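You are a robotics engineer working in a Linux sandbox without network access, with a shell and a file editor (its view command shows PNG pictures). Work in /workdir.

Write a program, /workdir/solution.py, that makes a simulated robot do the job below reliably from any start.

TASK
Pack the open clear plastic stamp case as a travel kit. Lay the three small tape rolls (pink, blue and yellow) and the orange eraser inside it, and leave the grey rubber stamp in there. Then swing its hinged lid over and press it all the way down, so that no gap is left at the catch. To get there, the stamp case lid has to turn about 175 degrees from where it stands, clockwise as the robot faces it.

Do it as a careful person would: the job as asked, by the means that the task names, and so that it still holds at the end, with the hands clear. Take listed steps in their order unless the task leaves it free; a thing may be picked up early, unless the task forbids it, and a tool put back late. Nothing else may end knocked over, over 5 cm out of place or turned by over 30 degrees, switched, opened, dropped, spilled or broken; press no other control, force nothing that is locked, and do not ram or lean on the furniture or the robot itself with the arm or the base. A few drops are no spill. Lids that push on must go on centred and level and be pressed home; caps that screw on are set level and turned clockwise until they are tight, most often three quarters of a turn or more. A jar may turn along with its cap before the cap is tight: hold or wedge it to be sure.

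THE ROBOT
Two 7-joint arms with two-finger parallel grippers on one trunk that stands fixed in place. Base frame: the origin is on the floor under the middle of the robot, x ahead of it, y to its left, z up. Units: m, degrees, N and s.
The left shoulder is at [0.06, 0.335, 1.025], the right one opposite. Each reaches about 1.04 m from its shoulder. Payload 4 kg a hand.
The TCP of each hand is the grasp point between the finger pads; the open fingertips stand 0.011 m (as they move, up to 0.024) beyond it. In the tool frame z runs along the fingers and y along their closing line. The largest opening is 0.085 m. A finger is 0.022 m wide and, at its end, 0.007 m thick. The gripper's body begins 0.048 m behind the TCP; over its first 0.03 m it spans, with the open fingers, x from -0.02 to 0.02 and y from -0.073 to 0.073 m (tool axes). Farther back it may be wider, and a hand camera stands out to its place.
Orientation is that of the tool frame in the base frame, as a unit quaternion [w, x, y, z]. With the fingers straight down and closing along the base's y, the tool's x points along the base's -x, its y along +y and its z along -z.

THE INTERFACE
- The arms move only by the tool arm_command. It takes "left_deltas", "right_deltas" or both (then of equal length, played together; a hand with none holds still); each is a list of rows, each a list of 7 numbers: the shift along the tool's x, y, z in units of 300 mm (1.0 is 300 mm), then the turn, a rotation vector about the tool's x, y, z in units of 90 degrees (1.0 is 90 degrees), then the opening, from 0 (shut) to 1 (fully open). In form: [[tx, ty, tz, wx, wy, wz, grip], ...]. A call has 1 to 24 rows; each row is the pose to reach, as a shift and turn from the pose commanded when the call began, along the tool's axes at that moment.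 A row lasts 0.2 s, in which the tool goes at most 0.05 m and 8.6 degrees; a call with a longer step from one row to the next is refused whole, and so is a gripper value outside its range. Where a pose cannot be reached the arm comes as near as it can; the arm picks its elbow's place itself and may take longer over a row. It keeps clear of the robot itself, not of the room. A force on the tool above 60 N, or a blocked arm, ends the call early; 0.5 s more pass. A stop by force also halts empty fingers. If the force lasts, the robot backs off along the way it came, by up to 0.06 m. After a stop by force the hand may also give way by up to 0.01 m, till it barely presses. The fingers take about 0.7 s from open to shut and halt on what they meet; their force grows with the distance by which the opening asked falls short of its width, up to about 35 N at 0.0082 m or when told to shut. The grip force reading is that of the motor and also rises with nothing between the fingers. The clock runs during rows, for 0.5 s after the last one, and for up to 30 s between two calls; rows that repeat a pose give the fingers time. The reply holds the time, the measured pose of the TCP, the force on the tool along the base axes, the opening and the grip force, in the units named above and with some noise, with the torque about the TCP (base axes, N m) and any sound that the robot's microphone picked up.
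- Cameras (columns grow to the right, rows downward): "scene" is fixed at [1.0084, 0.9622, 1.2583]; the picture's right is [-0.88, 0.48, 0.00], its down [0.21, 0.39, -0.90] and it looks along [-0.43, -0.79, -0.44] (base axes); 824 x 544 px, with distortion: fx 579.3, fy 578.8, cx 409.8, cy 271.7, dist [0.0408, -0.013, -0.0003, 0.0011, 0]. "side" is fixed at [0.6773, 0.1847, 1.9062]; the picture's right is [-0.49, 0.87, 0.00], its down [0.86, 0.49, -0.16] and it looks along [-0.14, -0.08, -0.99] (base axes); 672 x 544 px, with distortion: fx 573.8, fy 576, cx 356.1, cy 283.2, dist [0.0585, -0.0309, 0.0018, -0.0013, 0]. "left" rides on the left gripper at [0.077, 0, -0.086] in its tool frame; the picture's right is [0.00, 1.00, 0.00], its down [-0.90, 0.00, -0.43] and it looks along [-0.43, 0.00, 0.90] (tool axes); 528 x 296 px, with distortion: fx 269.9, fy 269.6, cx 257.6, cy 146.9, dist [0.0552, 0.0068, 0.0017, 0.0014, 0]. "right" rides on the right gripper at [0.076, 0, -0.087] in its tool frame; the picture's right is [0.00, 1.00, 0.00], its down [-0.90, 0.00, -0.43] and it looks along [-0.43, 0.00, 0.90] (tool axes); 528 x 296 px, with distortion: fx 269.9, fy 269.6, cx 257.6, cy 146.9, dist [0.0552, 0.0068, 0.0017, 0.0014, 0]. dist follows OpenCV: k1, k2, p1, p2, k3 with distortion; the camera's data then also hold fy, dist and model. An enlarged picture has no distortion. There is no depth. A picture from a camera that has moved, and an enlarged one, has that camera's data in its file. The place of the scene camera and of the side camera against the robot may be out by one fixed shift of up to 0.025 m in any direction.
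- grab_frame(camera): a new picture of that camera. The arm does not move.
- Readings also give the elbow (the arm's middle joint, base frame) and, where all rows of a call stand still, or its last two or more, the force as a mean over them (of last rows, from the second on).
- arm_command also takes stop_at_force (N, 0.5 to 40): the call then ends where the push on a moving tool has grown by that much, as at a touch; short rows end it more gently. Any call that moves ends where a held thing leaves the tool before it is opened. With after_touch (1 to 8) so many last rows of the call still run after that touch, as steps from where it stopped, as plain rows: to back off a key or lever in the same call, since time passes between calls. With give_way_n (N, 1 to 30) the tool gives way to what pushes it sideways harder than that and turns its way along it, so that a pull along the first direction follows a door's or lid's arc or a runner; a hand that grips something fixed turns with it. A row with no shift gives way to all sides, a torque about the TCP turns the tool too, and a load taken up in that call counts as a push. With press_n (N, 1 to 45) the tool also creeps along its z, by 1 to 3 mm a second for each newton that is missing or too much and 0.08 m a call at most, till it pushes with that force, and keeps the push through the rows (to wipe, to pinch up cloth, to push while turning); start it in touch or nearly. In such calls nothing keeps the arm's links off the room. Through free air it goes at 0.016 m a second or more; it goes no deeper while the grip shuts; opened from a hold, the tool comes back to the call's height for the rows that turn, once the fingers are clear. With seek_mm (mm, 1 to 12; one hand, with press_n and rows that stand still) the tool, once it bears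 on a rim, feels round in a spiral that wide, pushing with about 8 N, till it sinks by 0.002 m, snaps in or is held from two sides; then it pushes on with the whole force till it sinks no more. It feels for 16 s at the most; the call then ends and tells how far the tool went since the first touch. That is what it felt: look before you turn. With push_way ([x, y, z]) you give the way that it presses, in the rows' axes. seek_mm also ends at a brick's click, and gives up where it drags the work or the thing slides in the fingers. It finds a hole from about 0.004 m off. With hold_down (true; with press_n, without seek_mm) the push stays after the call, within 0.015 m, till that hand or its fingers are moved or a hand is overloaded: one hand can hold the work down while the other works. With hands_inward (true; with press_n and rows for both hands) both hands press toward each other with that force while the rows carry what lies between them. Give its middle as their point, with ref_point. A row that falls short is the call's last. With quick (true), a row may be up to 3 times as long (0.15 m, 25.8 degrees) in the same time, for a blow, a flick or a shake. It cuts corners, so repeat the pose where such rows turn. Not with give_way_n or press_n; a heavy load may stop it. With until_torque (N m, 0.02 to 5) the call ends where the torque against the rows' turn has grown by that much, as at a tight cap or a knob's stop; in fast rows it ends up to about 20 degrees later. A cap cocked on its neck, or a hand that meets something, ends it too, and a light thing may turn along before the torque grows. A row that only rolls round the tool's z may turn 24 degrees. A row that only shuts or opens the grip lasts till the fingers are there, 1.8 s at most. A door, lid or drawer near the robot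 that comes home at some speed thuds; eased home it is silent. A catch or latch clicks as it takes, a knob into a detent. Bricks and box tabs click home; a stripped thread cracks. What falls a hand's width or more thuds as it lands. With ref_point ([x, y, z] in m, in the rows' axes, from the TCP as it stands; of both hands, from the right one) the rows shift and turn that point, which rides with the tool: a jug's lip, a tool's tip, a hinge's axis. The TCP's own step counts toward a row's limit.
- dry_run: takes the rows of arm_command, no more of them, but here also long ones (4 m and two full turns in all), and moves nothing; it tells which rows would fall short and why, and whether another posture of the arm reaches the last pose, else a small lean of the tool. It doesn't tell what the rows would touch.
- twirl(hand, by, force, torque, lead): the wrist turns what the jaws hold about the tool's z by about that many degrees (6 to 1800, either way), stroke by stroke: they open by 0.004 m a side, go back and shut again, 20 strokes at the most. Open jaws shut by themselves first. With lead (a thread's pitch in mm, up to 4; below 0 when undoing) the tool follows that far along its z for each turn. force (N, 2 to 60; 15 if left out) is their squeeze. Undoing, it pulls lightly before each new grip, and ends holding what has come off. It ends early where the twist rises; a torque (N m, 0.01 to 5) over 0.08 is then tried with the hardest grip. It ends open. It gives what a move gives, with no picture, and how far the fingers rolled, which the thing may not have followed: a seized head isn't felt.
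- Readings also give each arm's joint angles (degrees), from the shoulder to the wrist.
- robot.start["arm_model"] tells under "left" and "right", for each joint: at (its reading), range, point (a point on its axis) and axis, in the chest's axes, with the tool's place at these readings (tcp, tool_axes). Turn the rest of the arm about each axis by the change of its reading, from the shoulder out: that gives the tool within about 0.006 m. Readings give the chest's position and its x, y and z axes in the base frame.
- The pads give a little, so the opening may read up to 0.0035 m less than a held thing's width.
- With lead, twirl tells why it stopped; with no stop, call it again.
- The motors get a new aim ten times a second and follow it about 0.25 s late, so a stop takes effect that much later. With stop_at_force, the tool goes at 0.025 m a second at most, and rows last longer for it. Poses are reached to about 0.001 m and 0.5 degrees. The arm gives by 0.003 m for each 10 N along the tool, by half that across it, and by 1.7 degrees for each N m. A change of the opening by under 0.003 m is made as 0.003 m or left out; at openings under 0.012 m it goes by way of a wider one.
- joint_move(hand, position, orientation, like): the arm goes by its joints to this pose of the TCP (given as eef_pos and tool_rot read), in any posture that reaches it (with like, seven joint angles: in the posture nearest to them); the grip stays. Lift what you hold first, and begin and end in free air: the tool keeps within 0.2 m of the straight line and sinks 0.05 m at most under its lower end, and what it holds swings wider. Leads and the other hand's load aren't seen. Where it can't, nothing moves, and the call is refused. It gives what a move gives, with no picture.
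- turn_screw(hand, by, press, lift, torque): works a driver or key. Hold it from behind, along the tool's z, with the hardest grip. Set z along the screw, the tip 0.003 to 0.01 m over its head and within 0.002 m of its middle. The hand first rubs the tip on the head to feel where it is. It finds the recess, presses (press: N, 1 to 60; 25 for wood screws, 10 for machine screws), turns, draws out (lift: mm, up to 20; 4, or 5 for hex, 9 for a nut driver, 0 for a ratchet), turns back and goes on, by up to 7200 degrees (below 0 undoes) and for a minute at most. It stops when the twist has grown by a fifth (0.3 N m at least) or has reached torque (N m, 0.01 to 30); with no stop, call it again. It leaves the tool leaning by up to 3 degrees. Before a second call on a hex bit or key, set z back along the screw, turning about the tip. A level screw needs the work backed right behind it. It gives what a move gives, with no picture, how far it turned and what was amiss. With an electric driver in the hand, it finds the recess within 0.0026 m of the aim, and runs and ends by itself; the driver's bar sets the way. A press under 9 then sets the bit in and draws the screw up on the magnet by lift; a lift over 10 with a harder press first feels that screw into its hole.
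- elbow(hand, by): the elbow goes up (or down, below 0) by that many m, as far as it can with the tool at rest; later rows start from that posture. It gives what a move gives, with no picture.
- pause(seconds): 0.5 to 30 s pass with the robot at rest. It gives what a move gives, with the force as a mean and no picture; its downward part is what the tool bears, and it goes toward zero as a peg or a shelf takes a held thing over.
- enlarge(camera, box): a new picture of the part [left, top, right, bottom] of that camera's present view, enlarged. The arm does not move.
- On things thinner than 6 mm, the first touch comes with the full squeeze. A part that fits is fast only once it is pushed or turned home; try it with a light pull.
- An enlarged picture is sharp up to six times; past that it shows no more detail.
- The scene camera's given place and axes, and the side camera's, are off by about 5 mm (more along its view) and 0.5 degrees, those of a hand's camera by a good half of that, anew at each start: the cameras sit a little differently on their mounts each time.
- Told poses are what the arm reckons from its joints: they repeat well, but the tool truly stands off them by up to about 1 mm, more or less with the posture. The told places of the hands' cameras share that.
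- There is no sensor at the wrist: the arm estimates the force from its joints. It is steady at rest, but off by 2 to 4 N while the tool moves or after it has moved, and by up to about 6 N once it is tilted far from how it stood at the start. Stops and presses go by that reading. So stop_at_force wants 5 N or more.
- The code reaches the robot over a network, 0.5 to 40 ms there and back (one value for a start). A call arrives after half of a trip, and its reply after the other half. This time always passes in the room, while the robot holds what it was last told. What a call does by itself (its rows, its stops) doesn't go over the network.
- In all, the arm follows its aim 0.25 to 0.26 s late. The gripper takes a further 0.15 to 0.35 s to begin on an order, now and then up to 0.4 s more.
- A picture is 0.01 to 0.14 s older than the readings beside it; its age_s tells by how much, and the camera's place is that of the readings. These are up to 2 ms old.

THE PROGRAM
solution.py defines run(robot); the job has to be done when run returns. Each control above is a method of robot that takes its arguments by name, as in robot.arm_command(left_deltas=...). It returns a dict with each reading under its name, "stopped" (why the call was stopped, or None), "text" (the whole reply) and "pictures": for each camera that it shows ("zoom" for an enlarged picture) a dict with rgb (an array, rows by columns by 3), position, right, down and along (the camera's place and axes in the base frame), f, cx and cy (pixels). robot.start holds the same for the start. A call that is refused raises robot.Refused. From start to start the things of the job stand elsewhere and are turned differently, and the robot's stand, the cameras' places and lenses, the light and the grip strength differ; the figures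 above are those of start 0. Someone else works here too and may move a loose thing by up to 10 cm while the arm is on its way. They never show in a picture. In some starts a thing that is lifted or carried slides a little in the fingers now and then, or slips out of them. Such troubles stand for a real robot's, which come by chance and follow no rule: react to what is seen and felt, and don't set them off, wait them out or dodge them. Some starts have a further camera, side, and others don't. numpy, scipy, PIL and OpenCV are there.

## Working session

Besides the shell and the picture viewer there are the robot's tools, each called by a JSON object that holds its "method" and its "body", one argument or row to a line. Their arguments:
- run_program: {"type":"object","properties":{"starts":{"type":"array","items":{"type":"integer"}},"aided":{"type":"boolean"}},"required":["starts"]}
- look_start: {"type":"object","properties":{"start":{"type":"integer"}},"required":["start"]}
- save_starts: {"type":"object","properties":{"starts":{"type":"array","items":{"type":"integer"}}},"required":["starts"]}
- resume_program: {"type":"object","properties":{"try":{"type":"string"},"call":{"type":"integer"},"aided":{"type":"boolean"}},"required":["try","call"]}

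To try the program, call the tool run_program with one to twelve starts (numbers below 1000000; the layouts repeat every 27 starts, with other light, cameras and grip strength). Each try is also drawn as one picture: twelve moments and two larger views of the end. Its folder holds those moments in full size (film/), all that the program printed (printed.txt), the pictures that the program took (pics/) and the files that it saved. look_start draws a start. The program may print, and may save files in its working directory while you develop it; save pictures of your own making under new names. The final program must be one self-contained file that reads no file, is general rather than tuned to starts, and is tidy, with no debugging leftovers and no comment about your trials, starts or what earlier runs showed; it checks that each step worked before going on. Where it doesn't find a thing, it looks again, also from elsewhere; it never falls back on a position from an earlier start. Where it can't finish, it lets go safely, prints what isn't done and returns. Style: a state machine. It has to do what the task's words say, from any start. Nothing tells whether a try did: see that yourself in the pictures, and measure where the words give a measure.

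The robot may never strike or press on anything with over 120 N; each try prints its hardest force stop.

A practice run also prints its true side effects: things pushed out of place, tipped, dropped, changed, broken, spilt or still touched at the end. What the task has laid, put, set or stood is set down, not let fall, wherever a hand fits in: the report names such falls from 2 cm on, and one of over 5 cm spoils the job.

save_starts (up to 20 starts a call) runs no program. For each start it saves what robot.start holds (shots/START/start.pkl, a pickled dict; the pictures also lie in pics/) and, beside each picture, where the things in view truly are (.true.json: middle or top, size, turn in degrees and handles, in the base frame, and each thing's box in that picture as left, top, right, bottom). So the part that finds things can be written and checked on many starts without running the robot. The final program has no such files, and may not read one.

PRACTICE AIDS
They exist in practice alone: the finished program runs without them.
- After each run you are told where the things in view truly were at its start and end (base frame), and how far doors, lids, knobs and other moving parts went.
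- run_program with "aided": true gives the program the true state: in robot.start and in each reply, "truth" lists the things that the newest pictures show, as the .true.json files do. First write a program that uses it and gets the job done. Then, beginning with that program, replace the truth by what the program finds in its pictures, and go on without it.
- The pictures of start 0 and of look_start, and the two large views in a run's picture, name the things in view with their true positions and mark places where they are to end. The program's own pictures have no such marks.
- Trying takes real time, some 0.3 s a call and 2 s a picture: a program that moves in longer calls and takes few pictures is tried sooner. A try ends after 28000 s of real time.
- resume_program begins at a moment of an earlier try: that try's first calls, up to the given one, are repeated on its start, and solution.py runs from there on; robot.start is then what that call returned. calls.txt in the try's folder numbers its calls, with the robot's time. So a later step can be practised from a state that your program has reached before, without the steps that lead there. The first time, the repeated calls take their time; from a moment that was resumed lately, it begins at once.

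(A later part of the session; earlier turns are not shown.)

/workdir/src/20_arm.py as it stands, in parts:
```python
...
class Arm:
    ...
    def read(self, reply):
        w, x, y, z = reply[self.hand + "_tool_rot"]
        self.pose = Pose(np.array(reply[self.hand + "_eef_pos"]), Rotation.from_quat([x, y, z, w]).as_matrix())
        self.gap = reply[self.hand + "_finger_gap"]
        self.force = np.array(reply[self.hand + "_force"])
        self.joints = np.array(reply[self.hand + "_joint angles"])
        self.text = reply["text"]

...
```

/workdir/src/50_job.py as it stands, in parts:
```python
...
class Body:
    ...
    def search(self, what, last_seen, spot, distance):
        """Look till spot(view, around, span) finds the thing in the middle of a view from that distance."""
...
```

```bash
cd /workdir; cut -c1-190 runs/008_start2/log.txt | sed 's/np.float64//g; s/, /,/g' | awk 'NR<62 || NR>140'
```

```text
GLANCE 
GAUGE_DESK 
   #1 joint r t12 p[0.3796,-0.4502,1.1296] g0.0853 F[-1.3,1.2,0.2]  (175.0,[0.76,0.103,0.781],[-0.07,1.0])
   #2 joint l t20 p[0.6314,0.0901,1.0237] g0.0853 F[0.3,0.6,0.9]  (175.0,[0.76,0.103,0.781],[-0.07,1.0])
   #3 picture left
   #4 joint l t22 p[0.6728,0.0922,0.9187] g0.0853 F[0.4,1.5,2.1]  (175.0,[0.76,0.103,0.781],[-0.07,1.0])
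   #6 arm_c l t24 p[0.6721,0.0919,0.9185] g0.0 F[0.5,-0.5,0.2]  (175.0,[0.76,0.103,0.781],[-0.07,1.0])
   #7 arm_c l t25 p[0.6728,0.0913,0.829] g0.0 F[0.8,0.8,1.5]  (175.0,[0.76,0.103,0.781],[-0.07,1.0])
   #8 arm_c l t28 p[0.6721,0.0916,0.7894] g0.0 F[0.6,-0.2,1.4] stopped in row 2 (left hand): the force on the tool changed by as much as was asked; the commanded pose now lies on the row
   #9 arm_c l t29 p[0.6723,0.0916,0.7894] g0.0 F[0.8,-0.6,0.6] stopped in row 1 (left hand): the force on the tool changed by as much as was asked; the commanded pose now lies on the row
   #10 arm_c l t30 p[0.6716,0.0919,0.8983] g0.0 F[0.2,0.4,0.2]  (175.0,[0.761,0.102,0.781],[-0.07,1.0])
  desk 0.7596700961609653
TAKE_STOCK 
   #11 joint l t32 p[0.6293,0.1091,1.0209] g0.0 F[1.1,-0.1,-1.0]  (175.0,[0.761,0.102,0.781],[-0.07,1.0])
   #12 arm_c l t33 p[0.6294,0.1091,1.0212] g0.0853 F[1.2,0.0,-1.1]  (175.0,[0.761,0.102,0.781],[-0.07,1.0])
   #13 picture left
  case [0.6676 0.0945 0.7597] 183.9 {'b': ([-31.0,-299.0],(0.96)),'y': ([-22.0,241.0],(0.98))} 0.89
FIND_THING yellow roll
   #14 joint l t37 p[0.3801,0.4502,1.1395] g0.0853 F[1.5,-0.8,1.9]  (175.0,[0.761,0.102,0.781],[-0.07,1.0])
   #15 joint r t40 p[0.6678,-0.1554,0.8909] g0.0853 F[1.9,-2.3,-0.6]  (175.0,[0.761,0.102,0.781],[-0.07,1.0])
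   #16 picture right
PICK_UP yellow roll
   #17 joint r t43 p[0.7063,-0.1411,0.9065] g0.0853 F[-0.5,0.4,-1.5]  (175.0,[0.761,0.102,0.781],[-0.07,1.0])
   #19 arm_c r t44 p[0.7064,-0.1412,0.9065] g0.0799 F[-0.4,0.5,-1.6]  (175.0,[0.761,0.102,0.781],[-0.07,1.0])
   #20 arm_c r t45 p[0.7061,-0.1413,0.8166] g0.0805 F[-0.2,0.9,-0.3]  (175.0,[0.761,0.102,0.781],[-0.07,1.0])
   #21 picture right
  SETBACK the yellow roll has been moved
TAKE_STOCK 
   #22 arm_c r t46 p[0.7063,-0.1415,0.89] g0.0805 F[0.1,-0.6,-0.6]  (175.0,[0.761,0.102,0.781],[-0.07,1.0])
   #23 joint r t49 p[0.38,-0.4499,1.14] g0.0805 F[0.7,0.2,-2.4]  (175.0,[0.761,0.102,0.781],[-0.07,1.0])
   #24 joint l t52 p[0.6299,0.1106,1.0118] g0.0853 F[0.5,0.5,0.6]  (175.0,[0.761,0.102,0.781],[-0.07,1.0])
   #25 picture left
  case [0.6676 0.0944 0.7597] 183.9 {'b': ([-31.0,-299.0],(0.97)),'y': ([-37.0,189.0],(0.97))} 0.89
FIND_THING eraser
   #26 joint l t56 p[0.5427,0.2651,0.8818] g0.0853 F[1.8,0.0,0.1]  (175.0,[0.761,0.102,0.781],[-0.07,1.0])
   #27 picture left
PICK_UP eraser
   #28 arm_c l t60 p[0.5423,0.2653,0.8903] g0.0853 F[-0.4,1.0,-0.9]  (175.0,[0.761,0.102,0.781],[-0.07,1.0])
   #29 joint l t62 p[0.585,0.2955,0.9085] g0.0853 F[-0.1,-0.5,1.1]  (175.0,[0.761,0.102,0.781],[-0.07,1.0])
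   #31 arm_c l t64 p[0.585,0.2957,0.9085] g0.0583 F[-0.1,-0.5,1.2]  (175.0,[0.761,0.102,0.781],[-0.07,1.0])
   #32 arm_c l t65 p[0.5852,0.2961,0.8181] g0.0583 F[0.3,-0.8,2.0]  (175.0,[0.761,0.102,0.781],[-0.07,1.0])
   #33 picture left
   #34 arm_c l t66 p[0.585,0.2944,0.8186] g0.0583 F[-0.2,-0.5,0.9]  (175.0,[0.761,0.102,0.781],[-0.07,1.0])
   #35 arm_c l t67 p[0.5852,0.2947,0.7883] g0.0583 F[0.7,-0.2,1.3]  (175.0,[0.761,0.102,0.781],[-0.07,1.0])
   #36 arm_c l t69 p[0.5852,0.2947,0.7886] g0.0219 F[0.7,-0.2,1.3]  (175.0,[0.761,0.102,0.781],[-0.07,1.0])
   #37 arm_c l t70 p[0.5854,0.2943,0.8185] g0.0219 F[1.0,0.1,0.2]  (175.0,[0.761,0.102,0.781],[-0.07,1.0])
  pick left 12 0.022 0 az 384 0.057999999999999996 False 0.3 [0.5878 0.2954 0.7597] slot [40. 56.] 1.9
CARRY 
   #38 arm_c l t74 p[0.6281,0.0352,0.8199] g0.0219 F[0.6,1.0,1.5]  (175.0,[0.761,0.102,0.781],[-0.07,1.0])
   #39 picture left
  moved? [ 2. -0.  8.] 18 0.94
SET_DOWN 
   #40 arm_c l t75 p[0.6289,0.0356,0.7929] g0.0219 F[0.3,-0.2,0.7]  (175.0,[0.761,0.102,0.781],[-0.07,1.0])
   #41 arm_c l t76 p[0.629,0.0356,0.793] g0.0359 F[0.6,0.2,0.7]  (175.0,[0.761,0.102,0.781],[-0.07,1.0])
   #42 arm_c l t78 p[0.6284,0.0351,0.8231] g0.0359 F[0.7,-0.6,-0.1]  (175.0,[0.761,0.102,0.781],[-0.07,1.0])
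TAKE_STOCK 
   #43 arm_c l t79 p[0.6288,0.0351,0.8898] g0.0359 F[1.4,-0.4,1.1]  (175.0,[0.761,0.102,0.781],[-0.07,1.0])
   #44 joint l t81 p[0.6306,0.1092,1.0115] g0.0359 F[0.0,-0.8,0.4]  (175.0,[0.761,0.102,0.781],[-0.07,1.0])
   #45 arm_c l t83 p[0.6307,0.1092,1.0113] g0.0853 F[0.0,-0.9,0.3]  (175.0,[0.761,0.102,0.781],[-0.07,1.0])
   #46 picture left
  case [0.6677 0.0944 0.7597] 183.9 {'b': ([-31.0,-299.0],(0.94)),'y': ([-37.0,189.0],(0.98)),'e': ([41.0,59.0],(0.92))} 0.88
TAKE_STOCK 
   #107 arm_c r t174 p[0.6962,0.1057,0.8893] g0.0583 F[-0.9,0.7,-0.2]  (175.0,[0.761,0.102,0.781],[-0.07,1.0])
   #108 joint r t178 p[0.3796,-0.4499,1.1394] g0.0583 F[0.9,-0.3,-0.6]  (175.0,[0.761,0.102,0.781],[-0.07,1.0])
   #109 joint l t180 p[0.63,0.1101,1.0119] g0.0853 F[1.1,-0.3,0.5]  (175.0,[0.761,0.102,0.781],[-0.07,1.0])
   #110 picture left
  case [0.6677 0.0948 0.7597] 183.9 {'b': ([-50.0,44.0],(0.98)),'y': ([53.0,-38.0],(0.98)),'e': ([41.0,59.0],(0.92)),'p': ([-30.0,-13.0],(0
SWING_LID 
   #111 joint l t184 p[0.7719,0.1303,1.001] g0.0853 F[0.4,0.4,-0.5]  (175.0,[0.761,0.102,0.781],[-0.07,1.0])
   #112 picture left
   #113 joint l t187 p[0.8871,0.2408,0.9346] g0.0853 F[-0.2,-0.6,-0.8]  (175.0,[0.761,0.102,0.781],[-0.07,1.0])
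   #115 arm_c l t189 p[0.8872,0.241,0.9345] g0.0521 F[-0.5,-0.5,-0.8]  (175.0,[0.761,0.102,0.781],[-0.07,1.0])
   #116 arm_c l t190 p[0.8872,0.2412,0.8344] g0.0521 F[1.1,-1.8,-0.5]  (175.0,[0.761,0.102,0.781],[-0.07,1.0])
   #117 picture left
  moved? [0. 0. 0.] 0 0.0
   #118 arm_c l t194 p[0.9242,0.2014,0.8061] g0.0521 F[0.0,-0.4,-0.8]  (175.0,[0.761,0.102,0.781],[-0.07,1.0])
   #119 arm_c l t199 p[0.8116,0.2011,0.9356] g0.0284 F[0.2,-1.2,-0.5]  (114.6,[0.761,0.097,0.781],[-0.04,1.0])
   #120 arm_c l t205 p[0.6731,0.1897,0.9252] g0.0392 F[2.1,-1.3,-0.3]  (53.7,[0.761,0.097,0.781],[-0.04,1.0])
   #121 arm_c l t209 p[0.5948,0.1742,0.8252] g0.0524 F[1.1,-1.1,-0.8]  (7.5,[0.761,0.095,0.781],[-0.06,1.0])
   #122 arm_c l t212 p[0.5919,0.2091,0.8247] g0.0524 F[-0.1,-2.4,-1.0]  heard: click (-0.0,[0.761,0.095,0.781],[-0.05,1.0])
   #123 arm_c l t213 p[0.5916,0.2343,0.9099] g0.0521 F[1.2,-1.7,-0.8]  (-0.0,[0.761,0.095,0.781],[-0.05,1.0])
  swing left -1 0.165 1.9
PRESS_LID 
   #124 joint l t222 p[0.6309,0.1096,1.0116] g0.0524 F[0.8,-1.3,0.2]  (-0.0,[0.761,0.095,0.781],[-0.05,1.0])
   #125 arm_c l t223 p[0.6308,0.1094,1.0114] g0.0853 F[-0.4,-0.6,-1.3]  (-0.0,[0.761,0.095,0.781],[-0.05,1.0])
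   #126 picture left
   #127 joint l t225 p[0.6055,0.0816,0.9272] g0.0853 F[0.9,0.2,1.0]  (-0.0,[0.761,0.095,0.781],[-0.05,1.0])
   #129 arm_c l t227 p[0.6053,0.0816,0.927] g0.0 F[0.8,0.3,1.2]  (-0.0,[0.761,0.095,0.781],[-0.05,1.0])
   #130 arm_c l t228 p[0.6043,0.0818,0.8276] g0.0 F[0.2,-0.7,1.3]  (-0.0,[0.761,0.095,0.781],[-0.05,1.0])
   #131 arm_c l t230 p[0.6056,0.081,0.8073] g0.0 F[0.1,0.4,2.2] stopped in row 1 (left hand): the force on the tool changed by as much as was asked; the commanded pose now lies on the ro
   #132 arm_c l t231 p[0.6056,0.0812,0.8888] g0.0 F[-0.3,-0.5,-0.1]  (-0.0,[0.763,0.094,0.781],[-0.06,1.0])
  case [0.6668 0.0877 0.7597] 183.3 {'b': ([-50.0,44.0],(0.98)),'y': ([52.0,-38.0],(0.97)),'e': ([40.0,59.0],(0.94)),'p': ([-30.0,-13.0],(0
CONFIRM 
   #133 joint l t233 p[0.63,0.1025,1.011] g0.0 F[0.4,-0.4,-0.6]  (-0.0,[0.763,0.094,0.781],[-0.06,1.0])
   #134 arm_c l t235 p[0.63,0.1026,1.011] g0.0853 F[0.3,-0.5,-0.7]  (-0.0,[0.763,0.094,0.781],[-0.06,1.0])
   #135 picture left
  case [0.6685 0.0868 0.7597] 183.4 {'b': ([-51.0,44.0],(0.98)),'y': ([52.0,-38.0],(0.97)),'e': ([40.0,59.0],(0.94)),'p': ([-31.0,-13.0],(0
   #136 joint l t239 p[0.3806,0.4494,1.1402] g0.0853 F[0.0,-0.6,-0.5]  (-0.0,[0.763,0.094,0.781],[-0.06,1.0])
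END 239 s sim 142 s real
```

View /workdir/runs/008_start2/film.png

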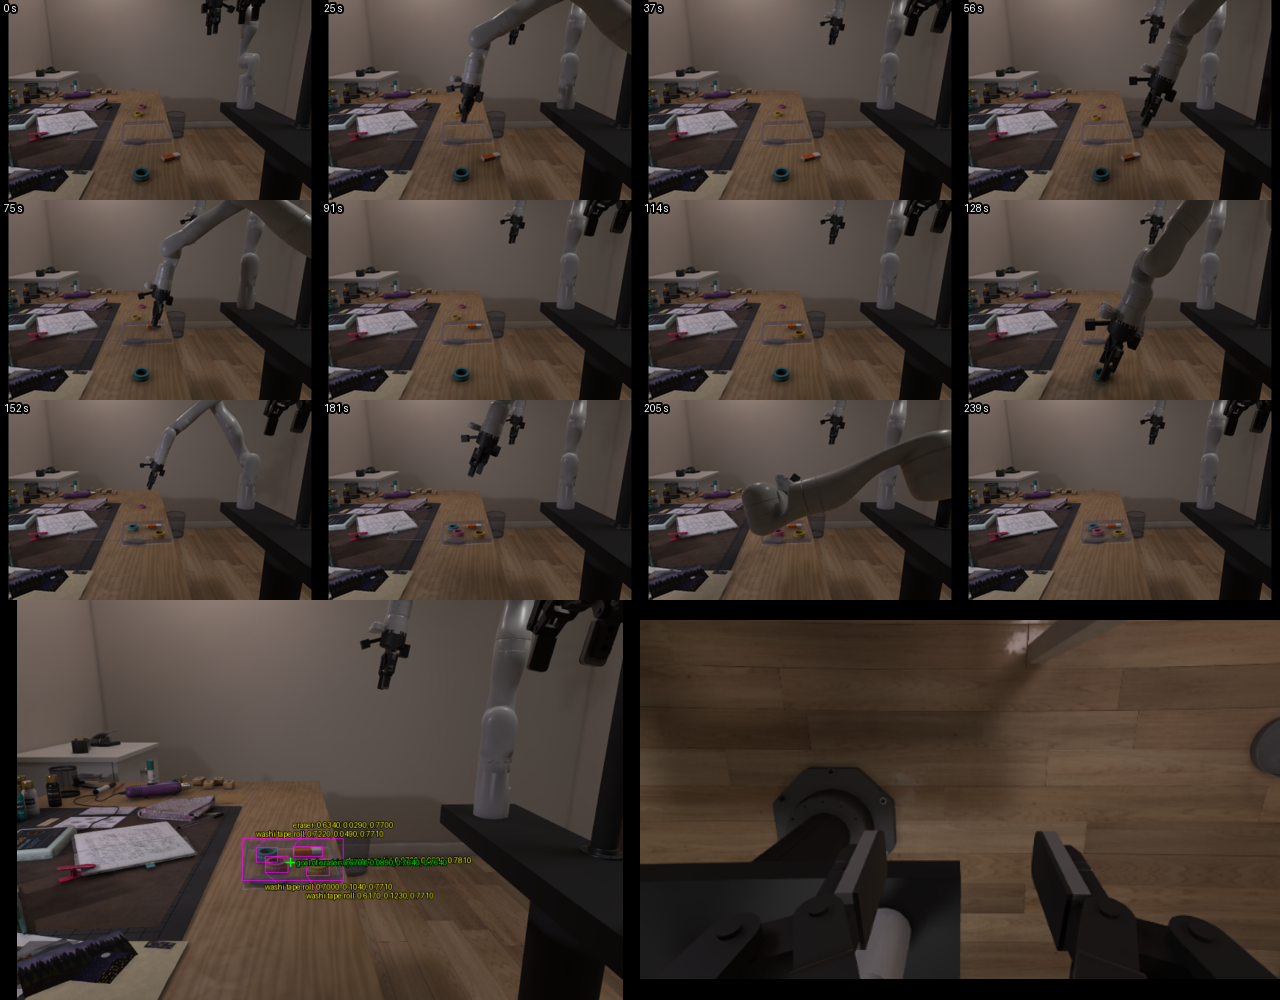

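```bash
cd /workdir; cat > dev/sumlog.py <<'EOF'
import sys,re,glob
import numpy as np
for d in sys.argv[1:]:
  for f in sorted(glob.glob(f'/workdir/runs/{d}*/log.txt')):
    L=open(f).read().replace('np.float64','').split('\n'); out=[]; lids=[]; state=''
    for l in L:
        if l[:1].isupper(): state=l.split()[0]
        m=re.search(r'\((-?[\d.]+), \[(-?[\d.]+), (-?[\d.]+), (-?[\d.]+)\], \[(-?[\d.]+), (-?[\d.]+)\]\)',l)
        if m: lids.append((state,*map(float,m.groups())))
        if l.startswith('  pick'): w=l.split(); out.append(f"{w[1][0]}t{w[2]}{'B' if 'True' in l else ''}c{w[9]}")
        elif l.startswith('  desk'): out.append(f'desk{float(l.split()[1])*1000-760:+.1f}')
        elif l.startswith('  swing'): out.append('swing '+' '.join(l.split()[1:]))
        elif 'SETBACK' in l: out.append('\n   !!'+state+l[9:90]+'\n  ')
        elif 'REFUSED' in l or ' dry ' in l: out.append('\n   '+l.strip()[:130]+'\n  ')
        elif l.startswith('  moved?'): out.append('m'+'/'.join(l.split(']')[1].split()))
        elif l.startswith('END'): out.append(l)
        elif '#' in l:
            n=l.split()[0]
            if 'heard' in l: out.append(f"{n}<{re.search('heard: ([^(]*)',l).group(1).strip()}>")
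            if 'stopped' in l and state not in('GAUGE_DESK','PRESS_LID'): out.append(f"{n}[{state}:{l.split('): ')[-1][:40]}]")
    if lids:
        a=np.array([x[1:] for x in lids]); k=[i for i,x in enumerate(lids) if x[0]=='SWING_LID']; k0=k[0] if k else len(a)-1
        yaw=lambda r:np.degrees(np.arctan2(r[4],-r[5]))
        out.append(f"drift pre {np.linalg.norm(a[k0,1:3]-a[0,1:3])*1000:.0f} swing {np.linalg.norm(a[-1,1:3]-a[k0,1:3])*1000:.0f}mm {(yaw(a[-1])-yaw(a[0])+180)%360-180:.0f}deg; after swing {a[k[-1],0] if k else None} end {a[-1,0]}")
    print(f.split('/')[-2],' '.join(out))
EOF
python3 dev/sumlog.py 008
```

```text
008_start2 desk-0.3 
   !!PICK_UP the yellow roll has been moved
   lt12c0.3 m18/0.94 rt24c0.6 m25/0.97 lt24c0.6 m32/1.0 rt36c1.5 m43/0.95 m0/0.0 #122<click> swing left -1 0.165 1.9 END 239 s sim 142 s real drift pre 1 swing 8mm -1deg; after swing -0.0 end -0.0
```

{"method": "run_program", "body": {
  "starts": [11,13,17,24,25,26],
  "aided": true
}}

```text
start 11: the program ran to its end; ended at 251 s after 159 calls; force stops 0; side effects: none; picture: runs/009_start11/film.png
truly, at the start (base frame, m): washi tape roll middle [0.778, -0.334, 0.767], turned -151.0 degrees; stamp case top [0.718, -0.053, 0.766], turned -103.0 degrees; washi tape roll middle [0.66, 0.272, 0.767], turned -45.0 degrees; washi tape roll middle [0.603, -0.41, 0.767], turned 168.0 degrees; eraser middle [0.786, 0.249, 0.766], turned -178.0 degrees; stamp case lid middle [0.76, 0.128, 0.791], turned to 175.0 degrees (shut 0.0, open 175.0)
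truly, at the end (base frame, m): washi tape roll middle [0.775, -0.092, 0.774], turned -137.0 degrees; stamp case top [0.727, -0.052, 0.766], turned -104.0 degrees; washi tape roll middle [0.667, -0.077, 0.772], turned -67.0 degrees; washi tape roll middle [0.72, -0.014, 0.773], turned 178.0 degrees; eraser middle [0.786, -0.025, 0.772], turned 166.0 degrees; stamp case lid middle [0.726, -0.053, 0.783], turned to -0.0 degrees (shut 0.0, open 175.0)
truly, parts that move: stamp case lid turns from 0 (shut) to 175 (open) degrees: 175 at the start, -0 to 175 on the way, -0 at the end; journal front pages turns from 0 (shut) to 183 (open) degrees: 180.8 at the start, 180.8 to 180.8 on the way, 180.8 at the end; written journal page turns from 0 (shut) to 181 (open) degrees: -0 at the start, -0 to -0 on the way, -0 at the end; pink clip jaw turns from 0 (shut) to 34 (open) degrees: 11.9 at the start, 11.9 to 11.9 on the way, 11.9 at the end; blue paint flip lid turns from 0 (shut) to 150 (open) degrees: -0 at the start, -0 to -0 on the way, -0 at the end; heat tool switch slides from 0 (shut) to 12 (open) mm: 0 at the start, 0 to 0 on the way, 0 at the end
PICK_UP: the eraser is no longer there
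CARRY: the case is not where it was
Done: the case is packed and shut.

start 13: the program ran to its end; ended at 386 s after 210 calls; force stops 0; side effects: stamp case was pushed out of place; picture: runs/009_start13/film.png
truly, at the start (base frame, m): washi tape roll middle [0.839, -0.113, 0.767], turned -168.0 degrees; stamp case top [0.737, 0.105, 0.764], turned -47.0 degrees; washi tape roll middle [0.697, 0.505, 0.767], turned 32.0 degrees; washi tape roll middle [0.786, -0.318, 0.767], turned 159.0 degrees; eraser middle [0.693, 0.336, 0.766], turned 20.0 degrees; stamp case lid middle [0.612, 0.242, 0.789], turned to 175.0 degrees (shut 0.0, open 175.0); cling stamp middle [0.655, 0.087, 0.765], turned -46.0 degrees
truly, at the end (base frame, m): washi tape roll middle [0.806, 0.092, 0.771], turned 98.0 degrees; stamp case top [0.749, 0.046, 0.764], turned -87.0 degrees; washi tape roll middle [0.694, 0.003, 0.771], turned 10.0 degrees; washi tape roll middle [0.74, 0.078, 0.771], turned 174.0 degrees; eraser middle [0.783, -0.001, 0.77], turned 25.0 degrees; stamp case lid middle [0.749, 0.045, 0.781], turned to -0.0 degrees (shut 0.0, open 175.0)
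truly, parts that move: stamp case lid turns from 0 (shut) to 175 (open) degrees: 175 at the start, -0 to 175 on the way, -0 at the end; journal front pages turns from 0 (shut) to 183 (open) degrees: 180.8 at the start, 180.8 to 180.8 on the way, 180.8 at the end; pink clip jaw turns from 0 (shut) to 34 (open) degrees: 11.9 at the start, 11.9 to 11.9 on the way, 11.9 at the end; written journal page turns from 0 (shut) to 181 (open) degrees: -0 at the start, -0 to -0 on the way, -0 at the end; blank journal page turns from 0 (shut) to 181 (open) degrees: -0 at the start, -0 to -0 on the way, -0 at the end
PICK_UP: the eraser is no longer there
CARRY: the case is not where it was
CARRY: the case is not where it was
Done: the case is packed and shut.

start 17: the program ran to its end; ended at 252 s after 146 calls; force stops 0; side effects: none; picture: runs/009_start17/film.png
truly, at the start (base frame, m): washi tape roll middle [0.206, -0.646, 0.767], turned 172.0 degrees; stamp case top [0.495, -0.356, 0.764], turned 142.0 degrees; washi tape roll middle [0.58, -0.189, 0.767], turned -14.0 degrees; washi tape roll middle [0.11, -0.663, 0.767], turned 28.0 degrees; eraser middle [0.724, -0.219, 0.766], turned 45.0 degrees; stamp case lid middle [0.642, -0.47, 0.789], turned to 175.0 degrees (shut 0.0, open 175.0); stamp case middle [0.495, -0.356, 0.77], turned 142.0 degrees
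truly, at the end (base frame, m): washi tape roll middle [0.442, -0.351, 0.771], turned -154.0 degrees; stamp case top [0.503, -0.347, 0.764], turned 148.0 degrees; washi tape roll middle [0.512, -0.406, 0.771], turned -19.0 degrees; washi tape roll middle [0.54, -0.348, 0.771], turned 107.0 degrees; eraser middle [0.489, -0.279, 0.77], turned 57.0 degrees; stamp case lid middle [0.502, -0.346, 0.781], turned to -0.0 degrees (shut 0.0, open 175.0); stamp case middle [0.503, -0.347, 0.77], turned 148.0 degrees; cling stamp middle [0.579, -0.308, 0.765], turned 149.0 degrees
truly, parts that move: stamp case lid turns from 0 (shut) to 175 (open) degrees: 175 at the start, -0 to 175 on the way, -0 at the end; journal front pages turns from 0 (shut) to 183 (open) degrees: 180.8 at the start, 180.8 to 180.8 on the way, 180.8 at the end; pink clip jaw turns from 0 (shut) to 34 (open) degrees: 11.9 at the start, 11.9 to 11.9 on the way, 11.9 at the end; written journal page turns from 0 (shut) to 181 (open) degrees: -0 at the start, -0 to -0 on the way, -0 at the end
PICK_UP: the yellow roll has been moved
SWING_LID: the case is not where it was
Done: the case is packed and shut.

start 24: the program ran to its end; ended at 236 s after 144 calls; force stops 0; side effects: none; picture: runs/009_start24/film.png
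truly, at the start (base frame, m): washi tape roll middle [0.642, -0.227, 0.767], turned -68.0 degrees; stamp case top [0.776, 0.013, 0.766], turned -55.0 degrees; washi tape roll middle [0.658, 0.347, 0.767], turned 4.0 degrees; washi tape roll middle [0.724, -0.423, 0.767], turned 56.0 degrees; eraser middle [0.822, 0.214, 0.766], turned 74.0 degrees; stamp case lid middle [0.669, 0.166, 0.787], turned to 175.0 degrees (shut 0.0, open 175.0)
truly, at the end (base frame, m): washi tape roll middle [0.759, -0.059, 0.773], turned -70.0 degrees; stamp case top [0.783, 0.007, 0.766], turned -56.0 degrees; washi tape roll middle [0.848, -0.001, 0.774], turned 33.0 degrees; washi tape roll middle [0.797, -0.017, 0.773], turned 91.0 degrees; eraser middle [0.777, 0.069, 0.771], turned 34.0 degrees; stamp case lid middle [0.783, 0.007, 0.783], turned to -0.0 degrees (shut 0.0, open 175.0)
truly, parts that move: stamp case lid turns from 0 (shut) to 175 (open) degrees: 175 at the start, -0 to 175 on the way, -0 at the end; journal front pages turns from 0 (shut) to 183 (open) degrees: 180.8 at the start, 180.8 to 180.8 on the way, 180.8 at the end; written journal page turns from 0 (shut) to 181 (open) degrees: -0 at the start, -0 to -0 on the way, -0 at the end; pink clip jaw turns from 0 (shut) to 34 (open) degrees: 11.9 at the start, 11.9 to 11.9 on the way, 11.9 at the end; blank journal page turns from 0 (shut) to 181 (open) degrees: -0 at the start, -0 to -0 on the way, -0 at the end
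PICK_UP: the fingers did not get hold of the blue roll
Done: the case is packed and shut.

start 25: the program ran to its end; ended at 236 s after 131 calls; force stops 0; side effects: none; picture: runs/009_start25/film.png
truly, at the start (base frame, m): washi tape roll middle [0.62, -0.092, 0.767], turned -118.0 degrees; stamp case top [0.725, 0.237, 0.766], turned -69.0 degrees; washi tape roll middle [0.612, 0.48, 0.767], turned 72.0 degrees; washi tape roll middle [0.746, -0.114, 0.767], turned 83.0 degrees; eraser middle [0.703, 0.607, 0.766], turned -140.0 degrees; stamp case lid middle [0.659, 0.411, 0.787], turned to 175.0 degrees (shut 0.0, open 175.0)
truly, at the end (base frame, m): washi tape roll middle [0.769, 0.279, 0.774], turned -122.0 degrees; stamp case top [0.745, 0.22, 0.766], turned -72.0 degrees; washi tape roll middle [0.8, 0.223, 0.774], turned 132.0 degrees; washi tape roll middle [0.721, 0.246, 0.773], turned 108.0 degrees; eraser middle [0.715, 0.16, 0.771], turned 176.0 degrees; stamp case lid middle [0.745, 0.219, 0.783], turned to -0.0 degrees (shut 0.0, open 175.0)
truly, parts that move: stamp case lid turns from 0 (shut) to 175 (open) degrees: 175 at the start, -0 to 175 on the way, -0 at the end; journal front pages turns from 0 (shut) to 183 (open) degrees: 180.8 at the start, 180.8 to 180.8 on the way, 180.8 at the end; pink clip jaw turns from 0 (shut) to 34 (open) degrees: 11.9 at the start, 11.9 to 11.9 on the way, 11.9 at the end; written journal page turns from 0 (shut) to 181 (open) degrees: -0 at the start, -0 to -0 on the way, -0 at the end
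Done: the case is packed and shut.

start 26: the program ran to its end; ended at 204 s after 121 calls; force stops 0; side effects: none; picture: runs/009_start26/film.png
truly, at the start (base frame, m): washi tape roll middle [0.789, -0.239, 0.767], turned 11.0 degrees; stamp case top [0.764, 0.028, 0.766], turned -142.0 degrees; washi tape roll middle [0.824, 0.29, 0.767], turned 99.0 degrees; washi tape roll middle [0.832, -0.403, 0.767], turned -28.0 degrees; eraser middle [0.789, 0.213, 0.766], turned 62.0 degrees; stamp case lid middle [0.911, 0.141, 0.791], turned to 175.0 degrees (shut 0.0, open 175.0)
truly, at the end (base frame, m): washi tape roll middle [0.756, -0.04, 0.773], turned 11.0 degrees; stamp case top [0.768, 0.02, 0.766], turned -144.0 degrees; washi tape roll middle [0.709, 0.026, 0.772], turned 115.0 degrees; washi tape roll middle [0.787, 0.035, 0.773], turned -14.0 degrees; eraser middle [0.831, -0.005, 0.772], turned 60.0 degrees; stamp case lid middle [0.767, 0.02, 0.783], turned to -0.0 degrees (shut 0.0, open 175.0)
truly, parts that move: stamp case lid turns from 0 (shut) to 175 (open) degrees: 175 at the start, -0 to 175 on the way, -0 at the end; journal front pages turns from 0 (shut) to 183 (open) degrees: 180.8 at the start, 180.8 to 180.8 on the way, 180.8 at the end; pink clip jaw turns from 0 (shut) to 34 (open) degrees: 11.9 at the start, 11.9 to 11.9 on the way, 11.9 at the end; written journal page turns from 0 (shut) to 181 (open) degrees: -0 at the start, -0 to -0 on the way, -0 at the end; blue paint flip lid turns from 0 (shut) to 150 (open) degrees: -0 at the start, -0 to -0 on the way, -0 at the end; blank journal page turns from 0 (shut) to 181 (open) degrees: -0 at the start, -0 to -0 on the way, -0 at the end
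Done: the case is packed and shut.
```

```bash
cd /workdir; python3 dev/sumlog.py 009
```

```text
009_start11 desk+1.2 
   !!PICK_UP the eraser is no longer there
   lt24c0.7 m18/0.94 lt36c1.4 m36/0.81 rt24c0.6 m25/0.03 
   !!CARRY the case is not where it was
   rt24c0.6 m35/0.96 rt24c0.7 m32/0.92 m24/0.65 #144<click> swing left -1 0.165 0.0 END 251 s sim 170 s real drift pre 2 swing 8mm -1deg; after swing -0.0 end -0.0
009_start13 desk-0.2 
   !!PICK_UP the eraser is no longer there
   lt24c18.5 m25/0.01 
   !!CARRY the case is not where it was
   #40[CARRY:the held thing left the tool; the comman] #41[CARRY:the force on the tool changed by as much] #42[CARRY:the force on the tool changed by as much] rt60c23.0 m9/0.68 lt24c0.6 m18/0.88 lt60Bc20.2 m16/0.98 
   !!CARRY the case is not where it was
   rt60c24.3 m10/0.83 lt36c4.7 m26/0.98 rt36c1.4 m48/0.82 m57/0.19 #195<click> swing left -1 0.165 0.2 END 386 s sim 249 s real drift pre 68 swing 11mm -40deg; after swing -0.0 end -0.0
009_start17 desk+0.5 rt0c0.0 m23/0.93 rt12c0.7 m37/0.97 #50[SET_DOWN:the force on the tool changed by as much] rt0c0.1 m26/0.93 
   !!PICK_UP the yellow roll has been moved
   rt0c0.1 rt0c0.3 m36/0.92 m37/0.35 
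   !!SWING_LID the case is not where it was
   m28/0.8 #132<click> swing right 1 0.08 5.0 END 252 s sim 162 s real drift pre 0 swing 21mm 6deg; after swing -0.0 end -0.0
009_start24 desk+0.9 lt24c7.9 m40/0.88 
   !!PICK_UP the fingers did not get hold of the blue roll
   lt36c1.4 lt60Bc12.3 m14/0.5 rt24c0.6 m19/0.95 rt36c1.5 m50/0.86 m7/0.55 #129<click> swing right -1 0.165 1.7 END 236 s sim 153 s real drift pre 11 swing 7mm 0deg; after swing -0.0 end -0.0
009_start25 desk+1.7 lt60Bc14.3 m10/0.74 lt24c0.7 m17/0.89 lt24c0.8 m31/0.71 lt36c1.7 m47/0.66 m0/0.0 #116<click> swing left -1 0.165 2.9 END 236 s sim 147 s real drift pre 26 swing 9mm -3deg; after swing -0.0 end -0.0
009_start26 desk+2.1 lt60c7.7 m13/0.94 lt24c1.0 m36/0.93 rt24c0.7 m24/0.91 rt36c1.4 m44/0.94 m20/0.61 #106<click> swing left -1 0.165 0.0 END 204 s sim 135 s real drift pre 2 swing 9mm -2deg; after swing -0.0 end -0.0
```

```bash
cd /workdir; cat > dev/log.sh <<'EOF'
#!/bin/sh
sed -n "$2p" /workdir/runs/$1/log.txt | sed 's/np.float64//g; s/, /,/g; s/stopped in row/STOP/; s/the force on the tool changed by as much as was asked[^(]*/force /' | cut -c1-200
EOF
chmod +x dev/log.sh; grep -n "PICK_UP\|CARRY\|SETBACK" runs/009_start13/log.txt | head -20; dev/log.sh 009_start13 24,88 | grep -v "joint"; ls runs/009_start13/pics | grep png | head -24 | tr '\n' ' '
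```

```text
21:PICK_UP eraser
28:  SETBACK the eraser is no longer there
38:PICK_UP eraser
48:CARRY 
52:  SETBACK the case is not where it was
70:PICK_UP pink roll
80:CARRY 
100:PICK_UP blue roll
110:CARRY 
130:PICK_UP eraser
141:CARRY 
145:  SETBACK the case is not where it was
158:PICK_UP pink roll
170:CARRY 
188:PICK_UP eraser
198:CARRY 
215:PICK_UP yellow roll
226:CARRY 
   #19 arm_c l t50 p[0.7511,0.3562,0.9065] g0.0583 F[-0.4,-0.2,1.1]  (175.0,[0.676,0.173,0.781],[-0.73,-0.68])
   #20 arm_c l t51 p[0.7506,0.3567,0.8172] g0.0583 F[-1.9,0.1,-1.4]  (175.0,[0.676,0.173,0.781],[-0.73,-0.68])
   #21 arm_c l t53 p[0.7506,0.3564,0.79] g0.0583 F[-0.9,-1.0,0.1]  (175.0,[0.676,0.173,0.781],[-0.73,-0.68])
   #22 picture left
  SETBACK the eraser is no longer there
TAKE_STOCK 
   #23 arm_c l t54 p[0.751,0.3566,0.8899] g0.0583 F[-1.8,-0.1,0.2]  (175.0,[0.676,0.173,0.781],[-0.73,-0.68])
   #25 arm_c l t65 p[0.7037,0.1195,1.0118] g0.0853 F[-1.9,0.1,0.1]  (175.0,[0.676,0.173,0.781],[-0.73,-0.68])
   #26 picture left
  case [0.7413 0.1066 0.7598] 312.9 {'e': ([-201.0,123.0],(0.92))} 0.87
FIND_THING eraser
   #28 picture left
PICK_UP eraser
   #31 arm_c l t74 p[0.6984,0.339,0.9093] g0.0583 F[-0.3,1.0,-0.7]  (175.0,[0.676,0.173,0.781],[-0.73,-0.68])
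   #32 arm_c l t75 p[0.699,0.3392,0.8195] g0.0583 F[-0.7,-1.2,-0.6]  (175.0,[0.676,0.173,0.781],[-0.73,-0.68])
   #33 picture left
   #34 arm_c l t76 p[0.6987,0.3392,0.8196] g0.0583 F[-1.3,-0.9,-0.1]  (175.0,[0.676,0.173,0.781],[-0.73,-0.68])
   #35 arm_c l t78 p[0.6987,0.339,0.7888] g0.0583 F[0.7,-1.6,-0.2]  (175.0,[0.676,0.173,0.781],[-0.73,-0.68])
   #36 arm_c l t79 p[0.6985,0.3391,0.7894] g0.022 F[-0.2,-1.7,0.3]  (175.0,[0.676,0.173,0.781],[-0.73,-0.68])
   #37 arm_c l t80 p[0.6985,0.3392,0.8189] g0.022 F[-0.7,0.8,-2.7]  (168.9,[0.676,0.173,0.781],[-0.73,-0.68])
  pick left 24 0.022 -0.01 az 19 0.057999999999999996 False 18.5 [0.6948 0.3375 0.7598] slot [-48.  48.] 2.1
CARRY 
   #38 arm_c l t83 p[0.7472,0.1756,0.8207] g0.022 F[-0.5,0.1,-1.0]  (164.2,[0.689,0.044,0.781],[-0.89,-0.45])
   #39 picture left
  moved? [ 7. 11. 33.] 25 0.01
  SETBACK the case is not where it was
   #40 arm_c l t86 p[0.6987,0.3392,0.833] g0.0116 F[0.4,-1.2,-0.9] STOP 10 (left hand): the held thing left the tool; the commanded pose is now the measured one (175.0,[0.689,0.044,0.781],[-0.89,-0.45
   #41 arm_c l t88 p[0.6988,0.3391,0.7983] g0.0116 F[0.5,-1.0,0.9] STOP 2 (left hand): force (175.0,[0.689,0.044,0.781],[-0.89,-0.45])
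   #42 arm_c l t89 p[0.699,0.3391,0.7983] g0.0116 F[0.0,0.7,2.2] STOP 1 (left hand): force (175.0,[0.689,0.044,0.781],[-0.89,-0.45])
   #43 arm_c l t91 p[0.6991,0.3391,0.7982] g0.0365 F[-0.1,0.4,1.5]  (175.0,[0.689,0.044,0.781],[-0.89,-0.45])
   #44 arm_c l t92 p[0.6982,0.3392,0.8283] g0.0368 F[-0.7,-1.1,-0.4]  (175.0,[0.689,0.044,0.781],[-0.89,-0.45])
TAKE_STOCK 
   #45 arm_c l t93 p[0.6986,0.3391,0.8891] g0.0368 F[-0.5,-0.4,-1.4]  (175.0,[0.689,0.044,0.781],[-0.89,-0.45])
   #47 arm_c l t96 p[0.7032,0.119,1.0117] g0.0853 F[-0.5,0.1,0.1]  (175.0,[0.689,0.044,0.781],[-0.89,-0.45])
   #48 picture left
   #50 picture left
  case [ 0.7334 -0.0374  0.7598] 296.9 {'e': ([-352.0,136.0],(0.95)),'b': ([-501.0,214.0],(0.98)),'p': ([117.0,64.0],(0.94))} 0.87
FIND_THING pink roll
   #53 picture right
PICK_UP pink roll
   #56 arm_c r t113 p[0.8299,-0.1197,0.9032] g0.0803 F[3.3,-0.7,0.4]  (175.0,[0.689,0.044,0.781],[-0.89,-0.45])
   #57 arm_c r t114 p[0.8301,-0.12,0.8132] g0.0803 F[3.5,-0.6,1.9]  (175.0,[0.689,0.044,0.781],[-0.89,-0.45])
   #58 picture right
   #59 arm_c r t115 p[0.8312,-0.1199,0.8129] g0.0803 F[3.4,-0.8,1.6]  (175.0,[0.689,0.044,0.781],[-0.89,-0.45])
   #60 arm_c r t116 p[0.8312,-0.1199,0.7836] g0.0803 F[3.0,-0.2,1.8]  (175.0,[0.689,0.044,0.781],[-0.89,-0.45])
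   #61 arm_c r t122 p[0.8311,-0.1203,0.7843] g0.0476 F[3.0,0.5,4.3]  (175.0,[0.685,0.034,0.781],[-0.87,-0.5])
   #62 arm_c r t123 p[0.8313,-0.1197,0.8133] g0.0476 F[3.4,-0.7,0.5]  (175.0,[0.686,0.035,0.808],[-0.87,-0.49])
  pick right 60 0.044 0.0 az 30 0.07999999999999999 False 23.0 [ 0.8401 -0.1148  0.7598] slot [40. 56.] 1.9
CARRY 
   #63 arm_c r t125 p[0.7921,-0.0496,0.8149] g0.0476 F[4.5,-0.9,-0.3]  (175.0,[0.728,0.152,0.809],[-1.0,-0.07])
   #64 picture right
  moved? [  2.  -0. -33.] 9 0.68
SET_DOWN 
   #65 arm_c r t127 p[0.7912,-0.0489,0.7875] g0.0476 F[2.6,-1.1,1.3]  (175.0,[0.727,0.153,0.781],[-1.0,-0.07])
   #66 arm_c r t128 p[0.7905,-0.0487,0.7877] g0.058 F[2.4,-0.5,2.3]  (175.0,[0.726,0.153,0.781],[-1.0,-0.07])
   #67 arm_c r t129 p[0.7905,-0.0489,0.8172] g0.058 F[2.1,-1.4,0.3]  (175.0,[0.726,0.153,0.781],[-1.0,-0.07])
TAKE_STOCK 
000_left.png 000_right.png 000_scene.png 000_side.png 005_left.png 017_left.png 019_left.png 028_left.png 034_left.png 036_left.png 042_left.png 049_left.png 060_left.png 063_left.png 067_right.png 073_right.png 080_right.png 088_right.png 091_right.png 094_left.png 100_left.png 108_left.png 116_left.png 119_left.png 
```

```bash
cd /workdir; cat > dev/pics.py <<'EOF'
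import sys,glob,cv2,numpy as np
d=sys.argv[1]; lo,hi=int(sys.argv[2]),int(sys.argv[3]); ims=[]
for f in sorted(glob.glob(f'/workdir/runs/{d}/pics/*.png')):
    n=int(f.split('/')[-1].split('_')[0])
    if lo<=n<=hi and n>0:
        im=cv2.resize(cv2.imread(f),(528,296)); im=np.clip(im*(105/max(im.mean(),30)),0,255).astype(np.uint8); cv2.putText(im,f.split('/')[-1][:-4],(3,14),0,0.5,(0,255,0)); ims.append(im)
ims=ims[:12]
while len(ims)%3: ims.append(np.zeros_like(ims[0]))
M=np.vstack([np.hstack(ims[i:i+3]) for i in range(0,len(ims),3)])
cv2.imwrite('/workdir/pics/m.png',cv2.resize(M,None,fx=0.8,fy=0.8,interpolation=cv2.INTER_AREA))
EOF
python3 dev/pics.py 009_start13 12 75
```

```text
(no output)
```

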